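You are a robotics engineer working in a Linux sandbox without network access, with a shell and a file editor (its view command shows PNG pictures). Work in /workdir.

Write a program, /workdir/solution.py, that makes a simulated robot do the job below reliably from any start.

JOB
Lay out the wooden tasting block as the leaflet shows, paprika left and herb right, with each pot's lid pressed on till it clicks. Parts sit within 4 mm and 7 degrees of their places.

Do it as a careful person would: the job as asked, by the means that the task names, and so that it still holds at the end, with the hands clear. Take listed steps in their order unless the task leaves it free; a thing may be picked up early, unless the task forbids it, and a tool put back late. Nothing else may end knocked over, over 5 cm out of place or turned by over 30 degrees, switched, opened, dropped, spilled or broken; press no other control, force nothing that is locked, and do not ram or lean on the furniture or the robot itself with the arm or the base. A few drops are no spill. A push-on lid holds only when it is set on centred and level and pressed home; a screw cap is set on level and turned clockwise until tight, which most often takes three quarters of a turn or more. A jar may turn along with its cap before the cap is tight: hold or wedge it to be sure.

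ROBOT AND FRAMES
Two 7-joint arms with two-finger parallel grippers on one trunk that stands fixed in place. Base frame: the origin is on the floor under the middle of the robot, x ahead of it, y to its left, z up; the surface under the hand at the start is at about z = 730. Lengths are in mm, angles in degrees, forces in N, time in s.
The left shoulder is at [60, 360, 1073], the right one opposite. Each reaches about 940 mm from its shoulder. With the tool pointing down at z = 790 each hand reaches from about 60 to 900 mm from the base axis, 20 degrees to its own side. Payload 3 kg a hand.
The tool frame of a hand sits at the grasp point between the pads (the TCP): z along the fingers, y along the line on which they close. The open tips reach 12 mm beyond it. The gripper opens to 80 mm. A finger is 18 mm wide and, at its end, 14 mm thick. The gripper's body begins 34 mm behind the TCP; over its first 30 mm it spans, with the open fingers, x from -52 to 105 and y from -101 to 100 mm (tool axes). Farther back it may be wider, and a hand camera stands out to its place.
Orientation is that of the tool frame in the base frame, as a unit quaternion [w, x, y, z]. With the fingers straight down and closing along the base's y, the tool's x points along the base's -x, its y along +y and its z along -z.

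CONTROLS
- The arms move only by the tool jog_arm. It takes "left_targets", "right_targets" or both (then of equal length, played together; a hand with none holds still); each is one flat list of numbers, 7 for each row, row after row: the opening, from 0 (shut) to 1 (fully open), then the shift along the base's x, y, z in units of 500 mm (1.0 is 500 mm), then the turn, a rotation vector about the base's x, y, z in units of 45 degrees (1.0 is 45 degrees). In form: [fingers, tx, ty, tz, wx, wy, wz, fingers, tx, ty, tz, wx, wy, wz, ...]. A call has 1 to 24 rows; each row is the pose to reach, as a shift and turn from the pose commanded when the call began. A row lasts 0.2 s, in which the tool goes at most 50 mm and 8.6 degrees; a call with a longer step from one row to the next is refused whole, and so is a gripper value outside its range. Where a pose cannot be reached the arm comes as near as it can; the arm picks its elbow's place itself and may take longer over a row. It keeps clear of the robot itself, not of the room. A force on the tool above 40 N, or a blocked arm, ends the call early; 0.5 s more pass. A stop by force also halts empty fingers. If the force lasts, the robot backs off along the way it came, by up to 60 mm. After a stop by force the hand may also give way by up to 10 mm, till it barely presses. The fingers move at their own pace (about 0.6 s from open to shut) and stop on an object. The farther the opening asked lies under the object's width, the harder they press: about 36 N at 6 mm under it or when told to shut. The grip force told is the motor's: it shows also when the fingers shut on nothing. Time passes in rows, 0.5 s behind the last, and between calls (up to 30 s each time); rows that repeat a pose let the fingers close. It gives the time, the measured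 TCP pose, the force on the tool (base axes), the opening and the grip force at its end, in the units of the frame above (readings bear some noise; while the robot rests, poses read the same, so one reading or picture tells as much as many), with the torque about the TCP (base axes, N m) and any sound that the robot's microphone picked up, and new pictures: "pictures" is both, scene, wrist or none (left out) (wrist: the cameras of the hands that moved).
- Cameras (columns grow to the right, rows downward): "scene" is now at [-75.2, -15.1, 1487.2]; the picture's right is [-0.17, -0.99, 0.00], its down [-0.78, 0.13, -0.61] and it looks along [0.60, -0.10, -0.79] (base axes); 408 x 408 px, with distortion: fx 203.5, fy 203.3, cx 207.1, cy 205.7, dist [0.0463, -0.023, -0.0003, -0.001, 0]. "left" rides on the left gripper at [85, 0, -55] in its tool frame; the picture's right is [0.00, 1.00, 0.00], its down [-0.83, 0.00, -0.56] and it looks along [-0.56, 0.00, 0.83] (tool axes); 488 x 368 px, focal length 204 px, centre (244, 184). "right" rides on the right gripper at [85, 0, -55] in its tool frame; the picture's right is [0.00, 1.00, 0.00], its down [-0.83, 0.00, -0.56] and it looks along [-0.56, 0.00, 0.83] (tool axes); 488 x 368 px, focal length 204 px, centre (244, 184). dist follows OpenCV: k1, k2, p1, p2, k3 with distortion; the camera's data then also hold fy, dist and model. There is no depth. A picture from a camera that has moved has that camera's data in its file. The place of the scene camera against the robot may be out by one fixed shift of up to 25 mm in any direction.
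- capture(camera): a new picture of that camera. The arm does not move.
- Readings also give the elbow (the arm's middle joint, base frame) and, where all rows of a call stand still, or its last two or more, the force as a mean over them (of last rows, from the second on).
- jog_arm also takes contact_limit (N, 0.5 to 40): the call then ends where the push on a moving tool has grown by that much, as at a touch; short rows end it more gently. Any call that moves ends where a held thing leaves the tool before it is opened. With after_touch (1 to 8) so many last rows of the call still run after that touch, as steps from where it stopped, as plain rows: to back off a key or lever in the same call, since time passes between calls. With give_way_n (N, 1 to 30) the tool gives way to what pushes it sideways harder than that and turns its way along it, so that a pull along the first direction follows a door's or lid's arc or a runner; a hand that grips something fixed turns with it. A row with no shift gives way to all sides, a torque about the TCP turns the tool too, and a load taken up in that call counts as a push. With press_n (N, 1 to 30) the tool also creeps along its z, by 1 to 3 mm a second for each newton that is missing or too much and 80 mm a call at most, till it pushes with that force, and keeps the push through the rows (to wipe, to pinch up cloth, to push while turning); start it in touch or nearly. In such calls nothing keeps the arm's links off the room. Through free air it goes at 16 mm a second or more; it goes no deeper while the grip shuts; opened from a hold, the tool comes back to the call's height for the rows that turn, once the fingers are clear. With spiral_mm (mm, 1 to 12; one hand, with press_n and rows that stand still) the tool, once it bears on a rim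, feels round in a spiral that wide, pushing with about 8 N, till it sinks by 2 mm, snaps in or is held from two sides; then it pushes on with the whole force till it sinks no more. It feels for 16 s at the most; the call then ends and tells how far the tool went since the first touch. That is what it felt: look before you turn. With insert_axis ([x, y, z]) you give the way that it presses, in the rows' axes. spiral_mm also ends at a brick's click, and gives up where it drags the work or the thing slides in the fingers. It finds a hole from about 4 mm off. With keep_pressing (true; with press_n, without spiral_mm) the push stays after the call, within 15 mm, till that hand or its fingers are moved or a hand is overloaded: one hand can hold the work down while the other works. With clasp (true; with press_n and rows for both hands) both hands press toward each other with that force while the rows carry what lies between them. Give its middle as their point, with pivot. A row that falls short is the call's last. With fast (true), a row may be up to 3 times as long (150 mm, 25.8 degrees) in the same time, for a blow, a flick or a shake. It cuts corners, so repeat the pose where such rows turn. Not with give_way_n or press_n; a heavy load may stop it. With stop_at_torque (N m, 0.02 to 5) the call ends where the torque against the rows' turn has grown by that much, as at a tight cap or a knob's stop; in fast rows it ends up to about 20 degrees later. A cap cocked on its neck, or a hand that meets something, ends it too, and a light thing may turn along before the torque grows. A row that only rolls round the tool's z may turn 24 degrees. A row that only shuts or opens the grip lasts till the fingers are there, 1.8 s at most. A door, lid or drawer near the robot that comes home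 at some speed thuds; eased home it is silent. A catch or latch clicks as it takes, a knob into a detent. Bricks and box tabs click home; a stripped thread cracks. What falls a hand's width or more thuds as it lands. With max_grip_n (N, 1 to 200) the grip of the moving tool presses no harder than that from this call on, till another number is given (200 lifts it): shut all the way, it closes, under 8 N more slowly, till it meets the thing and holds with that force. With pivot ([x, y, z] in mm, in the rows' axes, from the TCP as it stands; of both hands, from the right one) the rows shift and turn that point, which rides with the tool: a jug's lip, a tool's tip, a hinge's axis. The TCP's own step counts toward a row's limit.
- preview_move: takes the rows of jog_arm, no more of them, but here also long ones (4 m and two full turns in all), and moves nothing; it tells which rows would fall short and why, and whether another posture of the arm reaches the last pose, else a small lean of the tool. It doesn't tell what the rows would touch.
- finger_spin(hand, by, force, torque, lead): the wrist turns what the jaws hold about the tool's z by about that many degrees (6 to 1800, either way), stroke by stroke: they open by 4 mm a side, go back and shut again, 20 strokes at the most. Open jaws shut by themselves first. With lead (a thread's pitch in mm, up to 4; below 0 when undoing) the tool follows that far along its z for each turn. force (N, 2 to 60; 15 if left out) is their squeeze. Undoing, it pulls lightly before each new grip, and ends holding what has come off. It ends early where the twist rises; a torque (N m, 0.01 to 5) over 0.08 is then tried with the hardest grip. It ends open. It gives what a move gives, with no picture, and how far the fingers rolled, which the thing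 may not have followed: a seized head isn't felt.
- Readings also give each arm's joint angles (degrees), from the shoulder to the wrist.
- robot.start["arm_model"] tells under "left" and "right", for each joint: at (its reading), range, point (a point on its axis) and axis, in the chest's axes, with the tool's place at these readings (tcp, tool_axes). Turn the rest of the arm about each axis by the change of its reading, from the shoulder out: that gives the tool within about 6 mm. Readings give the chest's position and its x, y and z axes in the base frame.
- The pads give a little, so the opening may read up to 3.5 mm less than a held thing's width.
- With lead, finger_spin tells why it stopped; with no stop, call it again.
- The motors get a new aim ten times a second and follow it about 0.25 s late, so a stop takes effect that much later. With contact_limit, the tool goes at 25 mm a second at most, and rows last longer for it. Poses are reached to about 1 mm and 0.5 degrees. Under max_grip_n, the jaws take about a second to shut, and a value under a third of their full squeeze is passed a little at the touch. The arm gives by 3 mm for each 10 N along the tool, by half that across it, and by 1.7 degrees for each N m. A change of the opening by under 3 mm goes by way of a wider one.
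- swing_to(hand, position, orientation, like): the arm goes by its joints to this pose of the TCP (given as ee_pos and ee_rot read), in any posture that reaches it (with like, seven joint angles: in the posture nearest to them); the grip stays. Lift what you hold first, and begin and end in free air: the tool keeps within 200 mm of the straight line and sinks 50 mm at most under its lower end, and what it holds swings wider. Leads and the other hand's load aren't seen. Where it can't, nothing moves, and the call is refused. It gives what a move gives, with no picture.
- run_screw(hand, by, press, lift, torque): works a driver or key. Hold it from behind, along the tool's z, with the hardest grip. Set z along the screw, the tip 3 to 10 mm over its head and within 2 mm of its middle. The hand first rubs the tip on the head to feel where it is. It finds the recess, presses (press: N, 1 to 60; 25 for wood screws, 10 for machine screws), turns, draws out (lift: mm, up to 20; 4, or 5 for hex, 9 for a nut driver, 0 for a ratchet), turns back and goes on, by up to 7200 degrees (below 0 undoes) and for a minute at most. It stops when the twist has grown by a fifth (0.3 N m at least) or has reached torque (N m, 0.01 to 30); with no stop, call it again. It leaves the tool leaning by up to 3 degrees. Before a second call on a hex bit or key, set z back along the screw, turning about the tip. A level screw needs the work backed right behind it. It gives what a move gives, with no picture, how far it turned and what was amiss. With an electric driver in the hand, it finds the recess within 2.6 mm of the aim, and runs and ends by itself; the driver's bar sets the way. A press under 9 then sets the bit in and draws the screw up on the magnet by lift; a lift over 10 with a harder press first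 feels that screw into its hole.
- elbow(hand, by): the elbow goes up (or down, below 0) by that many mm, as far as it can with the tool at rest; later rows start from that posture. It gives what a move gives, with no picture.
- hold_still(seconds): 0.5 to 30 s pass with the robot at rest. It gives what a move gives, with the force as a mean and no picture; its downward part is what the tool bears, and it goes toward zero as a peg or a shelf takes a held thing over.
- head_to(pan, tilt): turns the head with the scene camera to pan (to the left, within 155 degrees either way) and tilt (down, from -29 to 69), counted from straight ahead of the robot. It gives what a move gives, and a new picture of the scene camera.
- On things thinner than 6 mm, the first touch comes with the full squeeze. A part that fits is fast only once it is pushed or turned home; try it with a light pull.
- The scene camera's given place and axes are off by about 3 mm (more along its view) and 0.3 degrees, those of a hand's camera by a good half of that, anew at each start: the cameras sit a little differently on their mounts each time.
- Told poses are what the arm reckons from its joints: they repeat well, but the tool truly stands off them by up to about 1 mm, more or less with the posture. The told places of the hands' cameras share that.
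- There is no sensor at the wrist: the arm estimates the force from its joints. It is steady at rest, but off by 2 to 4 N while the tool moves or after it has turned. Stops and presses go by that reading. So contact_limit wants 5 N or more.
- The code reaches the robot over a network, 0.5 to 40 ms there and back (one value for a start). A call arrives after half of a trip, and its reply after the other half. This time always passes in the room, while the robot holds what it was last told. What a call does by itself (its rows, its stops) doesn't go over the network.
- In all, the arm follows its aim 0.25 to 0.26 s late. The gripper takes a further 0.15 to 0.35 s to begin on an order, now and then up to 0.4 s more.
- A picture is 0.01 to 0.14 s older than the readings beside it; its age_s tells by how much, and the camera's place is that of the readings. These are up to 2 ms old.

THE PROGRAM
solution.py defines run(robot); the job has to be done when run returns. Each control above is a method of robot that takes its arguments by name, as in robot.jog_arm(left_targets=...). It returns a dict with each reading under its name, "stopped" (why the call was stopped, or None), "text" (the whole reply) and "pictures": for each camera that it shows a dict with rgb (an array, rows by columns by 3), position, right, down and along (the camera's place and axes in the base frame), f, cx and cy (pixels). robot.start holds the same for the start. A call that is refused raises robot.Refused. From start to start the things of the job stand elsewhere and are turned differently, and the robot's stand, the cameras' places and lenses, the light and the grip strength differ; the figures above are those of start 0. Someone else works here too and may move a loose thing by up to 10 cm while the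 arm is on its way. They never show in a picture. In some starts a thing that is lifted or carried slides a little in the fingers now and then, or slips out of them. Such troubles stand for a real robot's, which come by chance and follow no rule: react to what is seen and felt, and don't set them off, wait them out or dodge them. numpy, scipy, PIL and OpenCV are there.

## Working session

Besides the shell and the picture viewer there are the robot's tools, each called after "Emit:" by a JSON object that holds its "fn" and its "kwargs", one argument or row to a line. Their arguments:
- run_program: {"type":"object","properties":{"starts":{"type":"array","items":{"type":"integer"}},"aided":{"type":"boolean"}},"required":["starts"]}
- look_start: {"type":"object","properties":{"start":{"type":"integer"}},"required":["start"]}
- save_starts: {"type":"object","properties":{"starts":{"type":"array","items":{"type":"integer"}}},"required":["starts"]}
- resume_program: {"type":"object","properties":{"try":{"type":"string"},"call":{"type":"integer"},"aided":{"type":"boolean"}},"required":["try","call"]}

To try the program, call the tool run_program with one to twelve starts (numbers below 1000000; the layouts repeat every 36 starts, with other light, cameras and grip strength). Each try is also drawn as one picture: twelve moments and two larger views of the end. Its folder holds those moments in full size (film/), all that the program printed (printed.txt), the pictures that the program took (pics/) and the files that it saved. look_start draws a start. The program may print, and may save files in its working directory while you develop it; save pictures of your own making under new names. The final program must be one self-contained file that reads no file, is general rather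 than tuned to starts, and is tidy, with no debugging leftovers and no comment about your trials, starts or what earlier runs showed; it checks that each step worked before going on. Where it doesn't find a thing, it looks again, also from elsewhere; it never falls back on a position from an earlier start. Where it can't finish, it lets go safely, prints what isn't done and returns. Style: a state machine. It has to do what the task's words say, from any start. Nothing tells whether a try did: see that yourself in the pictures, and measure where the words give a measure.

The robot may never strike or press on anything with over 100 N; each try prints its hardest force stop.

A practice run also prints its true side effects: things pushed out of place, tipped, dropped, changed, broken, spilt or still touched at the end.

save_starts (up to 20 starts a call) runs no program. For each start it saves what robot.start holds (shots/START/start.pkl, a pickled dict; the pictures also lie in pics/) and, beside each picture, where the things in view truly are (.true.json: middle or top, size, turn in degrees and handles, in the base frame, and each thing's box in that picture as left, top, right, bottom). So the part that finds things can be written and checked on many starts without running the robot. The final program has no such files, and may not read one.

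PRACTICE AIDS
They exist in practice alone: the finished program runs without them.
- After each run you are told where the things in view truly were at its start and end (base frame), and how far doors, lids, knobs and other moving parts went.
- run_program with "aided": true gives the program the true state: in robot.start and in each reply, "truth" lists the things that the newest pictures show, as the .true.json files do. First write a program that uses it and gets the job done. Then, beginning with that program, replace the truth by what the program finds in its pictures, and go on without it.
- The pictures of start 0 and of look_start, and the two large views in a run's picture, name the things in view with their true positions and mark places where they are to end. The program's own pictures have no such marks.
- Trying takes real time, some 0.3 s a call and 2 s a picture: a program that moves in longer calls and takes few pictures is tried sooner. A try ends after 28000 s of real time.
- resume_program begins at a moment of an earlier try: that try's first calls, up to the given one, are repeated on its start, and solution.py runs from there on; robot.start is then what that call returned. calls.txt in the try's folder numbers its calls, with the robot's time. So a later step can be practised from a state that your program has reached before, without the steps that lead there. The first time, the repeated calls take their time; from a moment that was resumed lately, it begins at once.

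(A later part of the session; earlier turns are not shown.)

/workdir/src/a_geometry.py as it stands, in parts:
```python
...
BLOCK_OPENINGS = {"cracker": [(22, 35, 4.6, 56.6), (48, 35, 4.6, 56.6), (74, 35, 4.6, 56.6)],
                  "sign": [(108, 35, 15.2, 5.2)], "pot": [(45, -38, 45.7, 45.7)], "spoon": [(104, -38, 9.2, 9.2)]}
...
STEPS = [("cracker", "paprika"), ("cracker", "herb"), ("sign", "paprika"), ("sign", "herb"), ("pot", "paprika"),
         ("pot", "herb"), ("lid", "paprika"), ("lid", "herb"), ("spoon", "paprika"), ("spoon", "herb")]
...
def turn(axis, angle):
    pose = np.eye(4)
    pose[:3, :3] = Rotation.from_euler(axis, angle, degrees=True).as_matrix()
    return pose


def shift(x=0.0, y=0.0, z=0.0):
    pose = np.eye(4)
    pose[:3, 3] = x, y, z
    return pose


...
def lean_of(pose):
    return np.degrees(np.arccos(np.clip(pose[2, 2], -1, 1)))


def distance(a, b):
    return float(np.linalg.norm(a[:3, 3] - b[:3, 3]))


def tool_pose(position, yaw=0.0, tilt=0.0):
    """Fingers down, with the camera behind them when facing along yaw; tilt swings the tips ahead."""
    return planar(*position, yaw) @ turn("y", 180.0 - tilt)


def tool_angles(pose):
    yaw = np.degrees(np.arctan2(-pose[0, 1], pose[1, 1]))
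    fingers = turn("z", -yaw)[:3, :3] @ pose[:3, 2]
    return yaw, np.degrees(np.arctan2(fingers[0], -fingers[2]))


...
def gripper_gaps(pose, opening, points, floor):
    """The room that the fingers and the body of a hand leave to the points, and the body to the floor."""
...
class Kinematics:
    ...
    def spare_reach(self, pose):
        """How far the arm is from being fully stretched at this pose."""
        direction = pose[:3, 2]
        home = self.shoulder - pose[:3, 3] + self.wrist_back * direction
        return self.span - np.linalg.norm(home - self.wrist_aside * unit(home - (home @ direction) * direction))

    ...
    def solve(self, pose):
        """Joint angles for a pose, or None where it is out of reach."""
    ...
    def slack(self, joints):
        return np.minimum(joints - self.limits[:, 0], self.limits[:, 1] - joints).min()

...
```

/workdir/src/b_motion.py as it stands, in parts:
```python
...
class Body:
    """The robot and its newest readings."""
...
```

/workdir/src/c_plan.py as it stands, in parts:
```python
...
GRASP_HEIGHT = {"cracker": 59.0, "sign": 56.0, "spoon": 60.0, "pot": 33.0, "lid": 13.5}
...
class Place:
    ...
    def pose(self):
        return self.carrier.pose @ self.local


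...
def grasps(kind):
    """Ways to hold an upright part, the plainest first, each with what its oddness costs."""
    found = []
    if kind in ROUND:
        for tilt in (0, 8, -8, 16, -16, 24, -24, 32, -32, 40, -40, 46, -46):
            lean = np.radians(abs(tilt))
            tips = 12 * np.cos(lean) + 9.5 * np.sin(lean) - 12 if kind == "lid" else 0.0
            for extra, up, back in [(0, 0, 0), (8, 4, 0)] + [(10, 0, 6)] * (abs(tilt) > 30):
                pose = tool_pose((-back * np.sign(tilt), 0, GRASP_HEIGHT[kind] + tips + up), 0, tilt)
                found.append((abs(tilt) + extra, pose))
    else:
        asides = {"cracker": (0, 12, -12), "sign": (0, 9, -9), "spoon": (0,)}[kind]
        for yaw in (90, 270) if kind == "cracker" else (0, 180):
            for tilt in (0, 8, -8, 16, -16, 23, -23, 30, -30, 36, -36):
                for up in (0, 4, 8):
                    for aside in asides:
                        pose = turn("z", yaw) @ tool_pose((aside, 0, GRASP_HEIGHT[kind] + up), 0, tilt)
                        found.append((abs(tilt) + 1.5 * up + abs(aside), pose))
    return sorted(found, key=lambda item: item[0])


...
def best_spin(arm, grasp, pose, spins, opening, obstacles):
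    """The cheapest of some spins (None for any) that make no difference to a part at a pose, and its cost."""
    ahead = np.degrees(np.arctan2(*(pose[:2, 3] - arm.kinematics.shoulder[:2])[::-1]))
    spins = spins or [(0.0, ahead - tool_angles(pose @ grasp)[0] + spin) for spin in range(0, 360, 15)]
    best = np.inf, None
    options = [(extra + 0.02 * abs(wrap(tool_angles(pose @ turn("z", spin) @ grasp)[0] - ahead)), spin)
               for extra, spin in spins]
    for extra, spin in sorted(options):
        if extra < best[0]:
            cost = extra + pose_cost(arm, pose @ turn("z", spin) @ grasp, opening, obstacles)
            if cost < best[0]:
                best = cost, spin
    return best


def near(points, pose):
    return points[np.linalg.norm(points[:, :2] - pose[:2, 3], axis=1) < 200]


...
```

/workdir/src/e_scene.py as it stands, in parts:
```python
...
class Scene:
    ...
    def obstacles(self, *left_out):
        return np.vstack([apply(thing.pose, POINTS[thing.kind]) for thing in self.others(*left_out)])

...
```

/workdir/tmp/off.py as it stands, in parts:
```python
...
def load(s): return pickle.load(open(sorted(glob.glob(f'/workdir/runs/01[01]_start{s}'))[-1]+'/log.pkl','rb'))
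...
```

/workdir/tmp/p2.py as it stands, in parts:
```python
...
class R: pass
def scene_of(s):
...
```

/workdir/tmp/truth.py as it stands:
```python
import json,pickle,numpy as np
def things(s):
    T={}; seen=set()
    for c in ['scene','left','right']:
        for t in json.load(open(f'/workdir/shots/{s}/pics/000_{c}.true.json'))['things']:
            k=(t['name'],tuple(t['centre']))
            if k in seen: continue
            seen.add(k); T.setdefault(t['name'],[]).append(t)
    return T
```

```bash
cd /workdir/tmp && cat > p5.py <<'E'
from p2 import *
for s in map(int,sys.argv[1:]):
    r=R(); r.start=pickle.load(open(f'/workdir/shots/{s}/start.pkl','rb')); body=Body(r); arms=list(body.arms.values())
    S=scene_of(s)
    for kind,fl in STEPS[:4]:
        sgn=-1 if fl=='paprika' else 1
        for o,p in zip(BLOCK_OPENINGS[kind],[p for p in S.all(kind) if p.flavour==fl]): p.carrier=None; p.local=S.block.pose@shift(sgn*o[0],o[1],-18)
    pot=[p for p in S.all('pot') if p.flavour=='paprika'][0]; ob=near(S.obstacles(pot),pot.pose)
    print(s,pot.pose[:3,3],'board',S.board.pose[:2,3],[(str(t),t.pose[:3,3].round().tolist()) for t in S.things if distance(t.pose,pot.pose)<220])
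    for arm in arms:
        ahead=np.degrees(np.arctan2(*(pot.pose[:2,3]-arm.kinematics.shoulder[:2])[::-1]))
        for tilt in (24,-24,32,-32,40,-40,46,-46,52,-52,58,-58):
          for back,up in((6,4),(9,6)):
            out=[]
            for sp in range(0,360,5):
                P=pot.pose@turn('z',ahead+sp)@tool_pose((-back*np.sign(tilt),0,33+up),0,tilt)
                sr=arm.kinematics.spare_reach(P); g=gripper_gaps(P,58,ob,740)
                if sr>-2 and min(g)>0:
                    j=arm.kinematics.solve(P)
                    out.append((sp,round(sr),np.round(g).astype(int).tolist(),None if j is None else (round(j[3]),round(arm.kinematics.slack(j)))))
            if out: print(' ',arm.name,tilt,back,up,out[:7])
E
python3 p5.py 10 26; python3 - <<'E'
import pickle; print(pickle.load(open('/workdir/shots/10/start.pkl','rb'))['arm_model']['left']['range'])
E
```

```text
10 [895.  49. 740.] board [ 800. -110.] [('board', [800.0, -110.0, 740.0]), ('holder', [725.0, 140.0, 760.0]), ('herb cracker', [717.0, -47.0, 746.0]), ('herb cracker', [741.0, -40.0, 746.0]), ('herb sign', [799.0, -24.0, 746.0]), ('spoon', [707.0, 73.0, 744.0]), ('herb cracker', [766.0, -33.0, 746.0]), ('paprika pot', [895.0, 49.0, 740.0]), ('herb lid', [851.0, 218.0, 740.0])]
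  left 32 9 6 [(15, 0, [35, 3], None)]
  left -32 9 6 [(195, 0, [35, 3], None)]
  left 40 6 4 [(335, 1, [33, 3], None), (340, 4, [34, 1], (32, 12))]
  left 40 9 6 [(330, 1, [34, 5], None), (335, 4, [33, 5], (33, 13)), (340, 7, [33, 4], (37, 14))]
  left -40 6 4 [(155, 1, [33, 7], None), (160, 4, [34, 1], (32, -10)), (200, 4, [39, 0], (38, 14)), (205, 1, [43, 4], (33, 12))]
  left -40 9 6 [(150, 1, [34, 17], None), (155, 4, [33, 10], (33, -2)), (160, 7, [33, 4], (37, -7)), (205, 4, [40, 4], (39, 15)), (210, 1, [45, 6], (32, 11))]
  left -46 6 4 [(145, -1, [34, 26], None), (150, 3, [32, 17], None), (155, 6, [32, 9], (34, 8)), (160, 8, [32, 2], (37, 3))]
  left -46 9 6 [(145, 1, [35, 29], None), (150, 6, [33, 20], (34, 13)), (155, 9, [32, 12], (38, 11)), (160, 11, [32, 5], (40, 6))]
  left -52 6 4 [(145, 2, [33, 20], None), (150, 6, [31, 19], (34, 12)), (155, 9, [31, 12], (37, 13)), (160, 10, [31, 4], (37, 13))]
  left -52 9 6 [(140, -1, [38, 22], None), (145, 5, [34, 22], (33, 12)), (150, 9, [32, 22], (38, 14)), (155, 12, [31, 15], (40, 15)), (160, 13, [31, 7], (40, 15)), (165, 14, [31, 1], (40, 14))]
  left -58 6 4 [(140, -1, [35, 13], None), (145, 4, [32, 13], (31, 10)), (150, 8, [31, 13], (36, 13)), (155, 10, [30, 13], (38, 14)), (160, 11, [29, 6], (37, 13))]
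  left -58 9 6 [(140, 1, [37, 15], None), (145, 7, [33, 15], (36, 13)), (150, 11, [31, 15], (39, 15)), (155, 13, [30, 15], (41, 15)), (160, 14, [29, 9], (40, 15)), (165, 13, [29, 1], (38, 14))]
26 [879.  -2. 740.] board [ 782.65186003 -185.00998319] [('board', [783.0, -185.0, 740.0]), ('holder', [715.0, 68.0, 760.0]), ('paprika cracker', [756.0, -151.0, 746.0]), ('spoon', [695.0, 1.0, 744.0]), ('paprika cracker', [757.0, -125.0, 746.0]), ('paprika cracker', [758.0, -99.0, 746.0]), ('paprika sign', [759.0, -65.0, 746.0]), ('paprika pot', [879.0, -2.0, 740.0]), ('herb lid', [832.0, 174.0, 741.0])]
  left 32 9 6 [(0, -2, [38, 6], None)]
  left -32 9 6 [(180, -2, [38, 14], None)]
  left 40 6 4 [(340, 0, [35, 3], None), (345, 2, [33, 2], None), (355, 3, [35, 2], (34, 11))]
  left 40 9 6 [(335, 0, [39, 5], None), (340, 3, [36, 5], (31, 11)), (345, 5, [34, 2], (35, 13)), (355, 7, [34, 1], (39, 14))]
  left -40 6 4 [(160, 0, [35, 7], None), (165, 2, [33, 2], None), (175, 3, [35, 2], (34, 5)), (180, 4, [37, 6], (36, 12)), (185, 3, [39, 11], (36, 12)), (190, 3, [42, 11], (36, 12)), (195, 2, [46, 5], (34, 11))]
  left -40 9 6 [(155, 0, [39, 12], None), (160, 3, [36, 7], (31, -11)), (165, 5, [34, 2], (35, -15)), (175, 7, [34, 1], (39, 2)), (180, 7, [36, 5], (40, 13)), (185, 7, [38, 10], (41, 14)), (190, 6, [41, 11], (41, 14))]
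  left -46 6 4 [(150, -1, [40, 16], None), (155, 2, [36, 11], None), (160, 4, [34, 7], (31, -1)), (165, 5, [32, 2], (34, -7)), (185, 7, [36, 3], (40, 12)), (190, 6, [39, 8], (41, 13)), (195, 5, [42, 5], (41, 13))]
  left -46 9 6 [(150, 2, [42, 18], None), (155, 5, [38, 12], (33, 7)), (160, 7, [35, 7], (36, 3)), (165, 9, [33, 2], (38, -4)), (185, 10, [36, 3], (43, 14)), (190, 10, [38, 7], (45, 15)), (195, 9, [41, 5], (45, 15))]
  left -52 6 4 [(150, 2, [39, 16], None), (155, 5, [35, 11], (31, 10)), (160, 6, [33, 7], (33, 10)), (165, 7, [31, 2], (33, 6))]
  left -52 9 6 [(145, 1, [45, 21], None), (150, 5, [41, 18], (32, 11)), (155, 8, [37, 12], (36, 13)), (160, 9, [34, 7], (37, 13)), (165, 10, [31, 2], (37, 10))]
  left -58 6 4 [(145, 0, [42, 13], None), (150, 4, [38, 13], None), (155, 6, [35, 11], (33, 11)), (160, 7, [32, 7], (32, 10)), (165, 6, [30, 2], None)]
  left -58 9 6 [(145, 3, [45, 15], None), (150, 7, [40, 15], (35, 12)), (155, 9, [36, 12], (37, 13)), (160, 10, [33, 7], (37, 13)), (165, 10, [30, 2], (34, 11))]
  right -32 9 6 [(170, -1, [63, 24], None), (175, 0, [67, 24], None), (180, 0, [71, 24], None), (185, 0, [74, 24], None), (190, -1, [70, 24], None)]
  right -40 6 4 [(155, -1, [51, 12], None), (160, 2, [54, 11], (34, 12)), (165, 3, [57, 4], (38, 13)), (170, 5, [60, 4], (39, 13)), (175, 5, [64, 4], (39, 13)), (180, 6, [68, 4], (38, 13)), (185, 5, [71, 4], (37, 3))]
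  right -40 9 6 [(150, -1, [46, 4], None), (155, 2, [50, 11], (36, 13)), (160, 5, [53, 13], (40, 15)), (165, 7, [56, 6], (42, 15)), (170, 8, [59, 6], (43, 15)), (175, 9, [62, 6], (43, 15)), (180, 9, [66, 6], (42, 12))]
  right -46 6 4 [(150, 1, [44, 2], None), (155, 4, [48, 3], (38, 13)), (160, 6, [51, 4], (41, 14))]
  right -46 9 6 [(145, -1, [40, 8], None), (150, 4, [43, 2], (37, 13)), (155, 7, [46, 2], (42, 15)), (160, 9, [49, 8], (45, 16))]
[[-164.0, 164.0], [-99.0, 99.0], [-164.0, 164.0], [6.0, 174.0], [-164.0, 164.0], [-33.0, 179.0], [-209.0, 119.0]]
```

```bash
cd /workdir && python3 - <<'E'
p='src/c_plan.py'; s=open(p).read()
s=s.replace('''        for tilt in (0, 8, -8, 16, -16, 24, -24, 32, -32, 40, -40, 46, -46):
            lean = np.radians(abs(tilt))
            tips = 12 * np.cos(lean) + 9.5 * np.sin(lean) - 12 if kind == "lid" else 0.0
            for extra, up, back in [(0, 0, 0), (8, 4, 0)] + [(10, 0, 6)] * (abs(tilt) > 30):
                pose = tool_pose((-back * np.sign(tilt), 0, GRASP_HEIGHT[kind] + tips + up), 0, tilt)
                found.append((abs(tilt) + extra, pose))
''','''        for tilt in (0, 8, -8, 16, -16, 24, -24, 32, -32, 40, -40, 46, -46, 52, -52):
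            lean = np.radians(abs(tilt))
            tips = 12 * np.cos(lean) + 9.5 * np.sin(lean) - 12 if kind == "lid" else 0.0
            offsets = [(0, 0), (4, 0)] + [(0, 6)] * (abs(tilt) > 30) + [(4, 6), (5, 9)] * (kind == "pot" and abs(tilt) > 35)
            for up, back in offsets:
                pose = tool_pose((-back * np.sign(tilt), 0, GRASP_HEIGHT[kind] + tips + up), 0, tilt)
                found.append((abs(tilt) + 2 * up + 1.5 * back, pose))
''')
s=s.replace('''    spins = spins or [(0.0, ahead - tool_angles(pose @ grasp)[0] + spin) for spin in range(0, 360, 15)]
''','''    stride = 5 if lean_of(grasp) < 145 else 15
    spins = spins or [(0.0, ahead - tool_angles(pose @ grasp)[0] + spin) for spin in range(0, 360, stride)]
''')
open(p,'w').write(s)
E
cd tmp && (python3 p2.py 10 11 12 14 > o1.txt &  python3 p2.py 20 26 34 30 > o2.txt; wait; cat o1.txt o2.txt)
```

```text
10 crh:L8(27) sih:L16(33) pop:L52(84)>[590. 170.] poh:R24(38) lip:R24(31) lih:L8(32)>[590. 170.] 43s
11 crh:L16(33) sih:L30(69) pop:L40(69)>[590. 220.] poh:R32(43) lip:R24(28) 23s
12 crp:L16(34) crh:R23(43) crh:R36(74) sip:R16(46) sih:R16(53) pop:L46(79)>[590. 170.] poh:R24(39) lip:R24(34) 39s
14 crp:R8(38) pop:L40(61)>[540. 170.] 19s
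20 crp:L30(69) lip:R40(66)>[ 590. -270.] 18s
26 crh:R16(29) pop:R40(78)>[ 565. -388.] poh:R16(34) lip:R24(29) lih:L24(30)>[583. 102.] 33s
34 crh:R23(40) pop:R40(69)>[540. 100.] lih:L16(29) 42s
30 crp:R16(34) pop:L32(58)>[540. 170.] lih:L24(33) 20s
```

```bash
cd /workdir && python3 - <<'E'
import pickle,glob,collections,numpy as np
C=pickle.load(open('runs/011_start38/calls.pkl','rb'))
print(list(C[5][2].keys()))
for i,(n,k,r) in enumerate(C):
    if 'contact_limit' in k and (i<60 or i>175):
        h='left' if 'left_targets' in k else 'right'
        for n2,k2,r2 in C[i:i+4]:
            print(i,n2,{a:b for a,b in k2.items() if 'targets' not in a},r2.get(h+'_ee_pos'),r2.get(h+'_wrist_force'),r2.get(h+'_opening'),r2.get('heard'),r2.get('stopped'))
        print()
S=collections.Counter(); H=collections.Counter()
import re
for f in glob.glob('runs/01*/calls.pkl'):
    for n,k,r in pickle.load(open(f,'rb')):
        if r.get('stopped'): S[n,re.sub(r'[-\d.]+','#',r['stopped'])]+=1
        if r.get('heard'): H[n,tuple(a for a in k if 'targets' not in a),str(r['heard'])]+=1
for k,v in S.items(): print(v,k)
print(H)
E
```

```text
['stopped', 'text', 'time_s', 'left_ee_pos', 'left_ee_rot', 'left_wrist_force', 'left_wrist_torque', 'left_opening', 'left_grip_force', 'left_joint angles', 'left_elbow', 'right_ee_pos', 'right_ee_rot', 'right_wrist_force', 'right_wrist_torque', 'right_opening', 'right_grip_force', 'right_joint angles', 'right_elbow', 'chest position', 'chest axes', 'head pan, tilt', 'truth']
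25 jog_arm {'contact_limit': 8} [741.8, -89.1, 804.8] [-0.8, 0.9, 3.6] 2.5 None None
25 jog_arm {} [741.7, -89.5, 802.3] [0.3, 0.3, 0.6] 9.0 None None
25 jog_arm {} [741.8, -89.4, 842.4] [-0.3, 1.3, 0.5] 9.0 None None
25 capture {'camera': 'right'} None None None None None

43 jog_arm {'contact_limit': 8} [739.4, -63.1, 808.9] [-0.7, -0.8, 3.6] 2.2 None None
43 jog_arm {} [739.3, -63.3, 806.7] [0.5, -1.3, 0.1] 10.4 None None
43 jog_arm {} [739.2, -63.8, 846.5] [-0.3, -0.8, -1.2] 10.4 None None
43 capture {'camera': 'right'} None None None None None

184 jog_arm {'contact_limit': 8} [668.2, -63.8, 797.7] [1.3, -2.5, 0.4] 43.1 None stopped in row 9 (left hand): the force on the tool changed by as much as was asked; the commanded pose now lies on the row's line, as far along as the tool got
184 capture {'camera': 'left'} None None None None None
184 jog_arm {'press_n': 10, 'spiral_mm': 4, 'insert_axis': [0, 0, -1]} [668.2, -64.5, 782.9] [1.0, -0.8, 0.5] 43.1 None stopped in row 2 (left hand): it sank and bears again, or is held from two sides; the commanded pose is now the measured one
184 jog_arm {} [668.2, -64.5, 782.9] [0.8, -0.2, 0.4] 52.1 None None

207 jog_arm {'contact_limit': 8} [668.3, -156.6, 794.2] [0.1, -0.3, -0.4] 43.1 None stopped in row 8 (right hand): the force on the tool changed by as much as was asked; the commanded pose now lies on the row's line, as far along as the tool got
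207 capture {'camera': 'right'} None None None None None
207 jog_arm {'press_n': 10, 'spiral_mm': 4, 'insert_axis': [0, 0, -1]} [668.2, -156.6, 779.6] [1.2, -0.3, 0.9] 43.1 None stopped in row 2 (right hand): it sank and bears again, or is held from two sides; the commanded pose is now the measured one
207 jog_arm {} [668.2, -156.7, 779.6] [1.3, -0.8, 0.7] 52.1 None None

227 jog_arm {'contact_limit': 8} [668.3, -64.9, 793.8] [-1.1, 0.8, 0.8] 49.8 None stopped in row 9 (right hand): the force on the tool changed by as much as was asked; the commanded pose now lies on the row's line, as far along as the tool got
227 jog_arm {'press_n': 20, 'insert_axis': [0, 0, -1]} [668.7, -64.5, 792.3] [-7.9, -2.7, 19.4] 49.8 snap None
227 jog_arm {} [668.4, -64.7, 792.5] [0.0, 1.0, -0.3] 58.0 None None
227 jog_arm {} [669.1, -65.5, 822.2] [0.2, 0.4, -1.3] 58.0 None None

251 jog_arm {'contact_limit': 8} [669.3, -154.6, 797.4] [-1.4, 0.1, -0.5] 50.1 None stopped in row 8 (left hand): the force on the tool changed by as much as was asked; the commanded pose now lies on the row's line, as far along as the tool got
251 capture {'camera': 'left'} None None None None None
251 jog_arm {'press_n': 18, 'spiral_mm': 4, 'insert_axis': [0, 0, -1]} [668.7, -154.3, 791.2] [-0.4, 2.0, 2.5] 50.1 snap stopped in row 2 (left hand): it sank and bears again, or is held from two sides; the commanded pose is now the measured one
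251 jog_arm {} [668.7, -154.4, 790.1] [-0.3, 2.4, 0.3] 58.2 None None

276 jog_arm {'contact_limit': 8} [671.0, -4.3, 824.0] [0.4, -0.8, 0.6] 5.3 None stopped in row 7 (right hand): the force on the tool changed by as much as was asked; the commanded pose now lies on the row's line, as far along as the tool got
276 capture {'camera': 'right'} None None None None None
276 jog_arm {'press_n': 10, 'spiral_mm': 4, 'insert_axis': [0, 0, -1]} [669.4, -1.9, 806.3] [-1.9, -0.1, 1.9] 5.3 None stopped in row 2 (right hand): it sank and bears again, or is held from two sides; the commanded pose is now the measured one
276 jog_arm {} [669.4, -1.9, 806.3] [-1.3, -0.5, 1.2] 17.4 None None

296 jog_arm {'contact_limit': 8} [667.8, -213.0, 805.7] [-0.3, -0.4, 1.5] 5.3 None stopped in row 14 (right hand): the force on the tool changed by as much as was asked; the commanded pose now lies on the row's line, as far along as the tool got
296 jog_arm {} [667.8, -212.9, 805.7] [-0.2, 0.0, 0.9] 17.4 None None
296 jog_arm {} [667.4, -213.1, 845.6] [-0.4, 0.6, 0.6] 17.4 None None
296 capture {'camera': 'right'} None None None None None

115 ('jog_arm', "stopped in row # (right hand): the force on the tool changed by as much as was asked; the commanded pose now lies on the row's line, as far along as the tool got")
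26 ('jog_arm', 'stopped in row # (right hand): it sank and bears again, or is held from two sides; the commanded pose is now the measured one')
45 ('jog_arm', "stopped in row # (left hand): the force on the tool changed by as much as was asked; the commanded pose now lies on the row's line, as far along as the tool got")
15 ('jog_arm', 'stopped in row # (left hand): it sank and bears again, or is held from two sides; the commanded pose is now the measured one')
1 ('jog_arm', 'stopped in row # (left hand): the held thing left the tool; the commanded pose is now the measured one')
1 ('jog_arm', 'stopped in row # (right hand): the force on the tool passed its limit at # N (the readings are from after the stop); the commanded pose is now the measured one')
1 ('swing_to', 'stopped (right hand): the arm was blocked; the commanded pose is now the measured one')
1 ('swing_to', 'stopped (right hand): the held thing left the tool; the commanded pose is now the measured one')
1 ('jog_arm', 'stopped in row # (right hand): the held thing left the tool; the commanded pose is now the measured one')
1 ('swing_to', 'stopped (right hand): the force on the tool passed its limit at # N (the readings are from after the stop); the commanded pose is now the measured one')
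Counter({('jog_arm', ('press_n', 'spiral_mm', 'insert_axis'), 'snap'): 9, ('jog_arm', (), 'snap'): 8, ('jog_arm', ('press_n', 'insert_axis'), 'snap'): 6, ('jog_arm', (), 'thud'): 2, ('jog_arm', ('contact_limit',), 'snap'): 1})
```

```bash
cd /workdir && python3 - <<'E'
import pickle,glob,collections,numpy as np
for f in sorted(glob.glob('runs/01*/calls.pkl')):
    C=pickle.load(open(f,'rb'))
    for i,(n,k,r) in enumerate(C):
        if r.get('heard')=='snap' and 'press_n' not in k or r.get('heard')=='thud':
            h='left' if 'left_targets' in k else 'right'
            print(f)
            for j in range(i-2,i+1):
                n2,k2,r2=C[j]
                print('  ',j,n2,{a:b for a,b in k2.items() if 'targets' not in a and a not in('position','orientation','like')},r2.get(h+'_ee_pos'),r2.get(h+'_wrist_force'),r2.get(h+'_opening'),r2.get('heard'),(r2.get('stopped') or '')[30:60], r2.get('time_s'))
E
```

```text
runs/010_start37/calls.pkl
   244 jog_arm {} [569.6, -122.2, 791.2] [-2.2, -2.8, 7.8] 49.9 None  320.3
   245 jog_arm {} [569.8, -122.1, 791.2] [-3.0, -3.7, 9.3] 49.9 None  321.6
   246 jog_arm {} [569.7, -122.0, 790.3] [-6.1, -3.7, 12.1] 49.9 snap  323.0
runs/010_start41/calls.pkl
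   248 jog_arm {} [597.4, -138.3, 791.7] [-1.2, -0.2, 4.3] 50.0 None  325.4
   249 jog_arm {} [598.0, -138.1, 791.7] [-1.4, -0.2, 8.5] 50.0 None  326.7
   250 jog_arm {} [597.7, -138.3, 790.6] [-1.7, -1.9, 10.2] 50.0 snap  328.0
runs/010_start43/calls.pkl
   237 jog_arm {} [563.2, -167.9, 791.5] [0.5, 1.8, 6.4] 50.1 None  319.6
   238 jog_arm {} [563.7, -167.7, 791.2] [-1.3, -0.2, 11.2] 50.1 None  320.9
   239 jog_arm {} [563.9, -167.5, 790.3] [-3.1, 1.0, 13.3] 50.1 snap  322.2
runs/010_start43/calls.pkl
   265 jog_arm {} [591.7, -83.1, 791.3] [-2.5, 2.0, 8.1] 50.4 None  354.9
   266 jog_arm {} [592.2, -83.3, 791.2] [-3.7, 1.3, 11.4] 50.4 None  356.2
   267 jog_arm {} [592.0, -83.4, 790.1] [-4.4, 3.5, 12.9] 50.4 snap  357.5
runs/010_start44/calls.pkl
   237 jog_arm {} [516.5, -137.7, 791.7] [-0.6, 1.0, 5.6] 49.8 None  294.7
   238 jog_arm {} [516.8, -137.5, 791.4] [-1.6, 0.7, 10.6] 49.8 None  296.0
   239 jog_arm {} [516.6, -137.6, 790.5] [-3.6, -0.7, 12.7] 49.8 snap  297.3
runs/010_start44/calls.pkl
   265 jog_arm {} [559.6, -217.2, 790.8] [1.6, -1.3, 7.3] 50.4 None  331.2
   266 jog_arm {} [559.7, -217.6, 791.0] [0.2, -0.1, 10.7] 50.4 None  332.5
   267 jog_arm {} [559.6, -217.1, 789.7] [-0.2, 1.4, 13.1] 50.4 snap  333.8
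runs/010_start45/calls.pkl
   256 jog_arm {} [668.0, -170.6, 793.2] [-1.8, 1.4, 5.7] 49.8 None  329.5
   257 jog_arm {} [668.1, -171.0, 792.9] [-1.1, 2.1, 8.5] 49.8 None  330.9
   258 jog_arm {} [668.2, -170.7, 792.2] [-1.7, 1.9, 9.7] 49.8 snap  332.2
runs/010_start71/calls.pkl
   240 jog_arm {} [527.8, -3.6, 792.0] [0.2, -0.7, 4.3] 50.1 None  313.0
   241 jog_arm {} [528.3, -3.4, 792.2] [-1.5, -2.2, 8.7] 50.1 None  314.3
   242 jog_arm {} [528.1, -3.6, 791.0] [-3.0, -2.9, 11.0] 50.1 snap  315.7
runs/011_start42/calls.pkl
   221 jog_arm {} [622.2, -88.6, 806.5] [-1.3, -0.2, -1.1] 49.9 None  310.4
   222 capture {'camera': 'right'} None None None None  None
   223 jog_arm {'contact_limit': 8} [622.1, -88.0, 790.0] [0.4, 0.5, -1.4] 49.9 snap  the force on the tool changed 312.7
runs/011_start53/calls.pkl
   249 capture {'camera': 'left'} None None None None  None
   250 capture {'camera': 'scene'} None None None None  None
   251 jog_arm {} [794.0, 127.9, 900.5] [5.5, 1.6, 2.9] 58.0 thud  352.8
runs/011_start59/calls.pkl
   186 capture {'camera': 'right'} None None None None  None
   187 jog_arm {} [755.2, -354.8, 798.3] [-0.3, -0.1, -2.2] 43.1 None  251.8
   188 jog_arm {} [754.8, -355.1, 899.9] [-0.4, 1.2, -0.6] 0.0 thud  the held thing left the tool; 254.3
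```

```bash
cd /workdir && python3 - <<'E'
import pickle,glob,collections,numpy as np
np.set_printoptions(precision=1,suppress=True,linewidth=200)
for f in sorted(glob.glob('runs/011*/calls.pkl')):
    C=pickle.load(open(f,'rb'))
    for i,(n,k,r) in enumerate(C):
        if 'press_n' in k and 'spiral_mm' not in k:
            h='left' if 'left_targets' in k else 'right'
            print(f)
            for j in range(i-1,i+3):
                n2,k2,r2=C[j]
                print('  ',j,{a:b for a,b in k2.items() if 'targets' not in a},np.array(k2.get(h+'_targets',[0]*7))[-6:-3]*500,r2.get(h+'_ee_pos'),r2.get(h+'_wrist_force'),r2.get(h+'_opening'),r2.get('heard'))
            print([l for l in r['text'].split('\n') if not l.startswith(('left','right','chest','head ','time'))])
E
```

```text
runs/011_start38/calls.pkl
   227 {'contact_limit': 8} [  0.   0. -19.] [668.3, -64.9, 793.8] [-1.1, 0.8, 0.8] 49.8 None
   228 {'press_n': 20, 'insert_axis': [0, 0, -1]} [0. 0. 0.] [668.7, -64.5, 792.3] [-7.9, -2.7, 19.4] 49.8 snap
   229 {} [0. 0. 0.] [668.4, -64.7, 792.5] [0.0, 1.0, -0.3] 58.0 None
   230 {} [ 0.  0. 40.] [669.1, -65.5, 822.2] [0.2, 0.4, -1.3] 58.0 None
['heard: snap']
runs/011_start42/calls.pkl
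   223 {'contact_limit': 8} [  0.   0. -19.] [622.1, -88.0, 790.0] [0.4, 0.5, -1.4] 49.9 snap
   224 {'press_n': 20, 'insert_axis': [0, 0, -1]} [0. 0. 0.] [622.7, -87.8, 790.0] [-5.5, -2.0, 20.4] 49.9 None
   225 {} [0. 0. 0.] [622.8, -88.0, 790.0] [1.2, 0.4, -0.9] 57.7 None
   226 {} [ 0.  0. 40.] [621.9, -88.4, 819.8] [-0.7, -1.3, -0.5] 57.7 None
[]
runs/011_start49/calls.pkl
   229 {'contact_limit': 8} [  0.   0. -19.] [621.6, -118.4, 791.7] [0.1, -1.3, 1.4] 50.0 None
   230 {'press_n': 20, 'insert_axis': [0, 0, -1]} [0. 0. 0.] [622.1, -119.1, 790.3] [-6.1, -1.6, 20.1] 50.0 snap
   231 {} [0. 0. 0.] [622.0, -119.0, 790.5] [0.7, 2.4, 0.9] 58.0 None
   232 {} [ 0.  0. 40.] [622.1, -118.4, 822.4] [-0.4, 0.3, -0.2] 58.0 None
['heard: snap']
runs/011_start50/calls.pkl
   222 {'contact_limit': 8} [  0.   0. -19.] [760.6, -41.6, 787.5] [-0.2, 0.0, 0.5] 50.4 None
   223 {'press_n': 20, 'insert_axis': [0, 0, -1]} [0. 0. 0.] [762.1, -39.8, 776.3] [-4.6, -2.2, 18.5] 50.4 None
   224 {} [0. 0. 0.] [762.2, -39.5, 775.9] [-0.3, 1.2, 0.1] 58.3 None
   225 {} [ 0.  0. 40.] [760.2, -41.1, 805.0] [-0.9, -0.8, 0.0] 58.3 None
[]
runs/011_start53/calls.pkl
   228 {'contact_limit': 8} [  0.   0. -19.] [755.2, -182.1, 792.0] [-0.7, -0.6, 0.8] 49.6 None
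   229 {'press_n': 20, 'insert_axis': [0, 0, -1]} [0. 0. 0.] [756.2, -182.3, 790.4] [-9.2, -2.9, 19.8] 49.6 snap
   230 {} [0. 0. 0.] [756.2, -182.4, 790.4] [-0.3, -0.3, -0.3] 57.6 None
   231 {} [ 0.  0. 40.] [755.5, -181.9, 820.0] [0.6, -0.5, -0.5] 57.6 None
['heard: snap']
runs/011_start54/calls.pkl
   236 {'contact_limit': 8} [  0.   0. -19.] [696.8, -3.5, 791.4] [-2.8, 1.3, 1.4] 50.1 None
   237 {'press_n': 20, 'insert_axis': [0, 0, -1]} [0. 0. 0.] [697.9, -2.8, 790.1] [-8.3, -4.4, 19.9] 50.1 snap
   238 {} [0. 0. 0.] [697.9, -3.0, 790.2] [1.1, 1.0, -0.2] 57.9 None
   239 {} [ 0.  0. 40.] [697.4, -4.0, 818.1] [-0.4, 2.1, -1.2] 57.9 None
['heard: snap']
runs/011_start54/calls.pkl
   260 {'contact_limit': 8} [  0.   0. -19.] [608.4, 0.9, 791.4] [0.8, -0.7, 1.4] 49.5 None
   261 {'press_n': 20, 'insert_axis': [0, 0, -1]} [0. 0. 0.] [608.5, 0.2, 790.4] [-5.8, 1.8, 20.4] 49.5 snap
   262 {} [0. 0. 0.] [609.2, 0.1, 789.2] [0.9, -1.0, 0.8] 57.6 None
   263 {} [ 0.  0. 40.] [607.9, 1.3, 820.3] [-0.9, 1.0, 0.9] 57.6 None
['heard: snap']
runs/011_start59/calls.pkl
   206 {'contact_limit': 8} [  0.   0. -19.] [504.3, -144.5, 792.4] [-1.1, -0.2, 1.7] 50.0 None
   207 {'press_n': 20, 'insert_axis': [0, 0, -1]} [0. 0. 0.] [504.1, -145.0, 790.9] [-5.3, -2.6, 19.0] 50.0 snap
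   208 {} [0. 0. 0.] [504.1, -145.3, 791.1] [0.9, -0.4, 0.1] 58.0 None
   209 {} [ 0.  0. 40.] [503.6, -144.4, 823.3] [0.1, -0.4, 0.2] 58.0 None
['heard: snap']
runs/011_start59/calls.pkl
   230 {'contact_limit': 8} [  0.   0. -19.] [586.4, -172.9, 787.8] [0.7, 1.0, 0.8] 49.8 None
   231 {'press_n': 20, 'insert_axis': [0, 0, -1]} [0. 0. 0.] [587.5, -173.8, 777.2] [-5.3, 6.0, 20.2] 49.8 None
   232 {} [0. 0. 0.] [587.5, -173.6, 777.2] [-0.8, 2.1, -0.3] 57.8 None
   233 {} [ 0.  0. 40.] [586.6, -172.9, 805.3] [0.7, 1.6, -0.2] 57.8 None
[]
```

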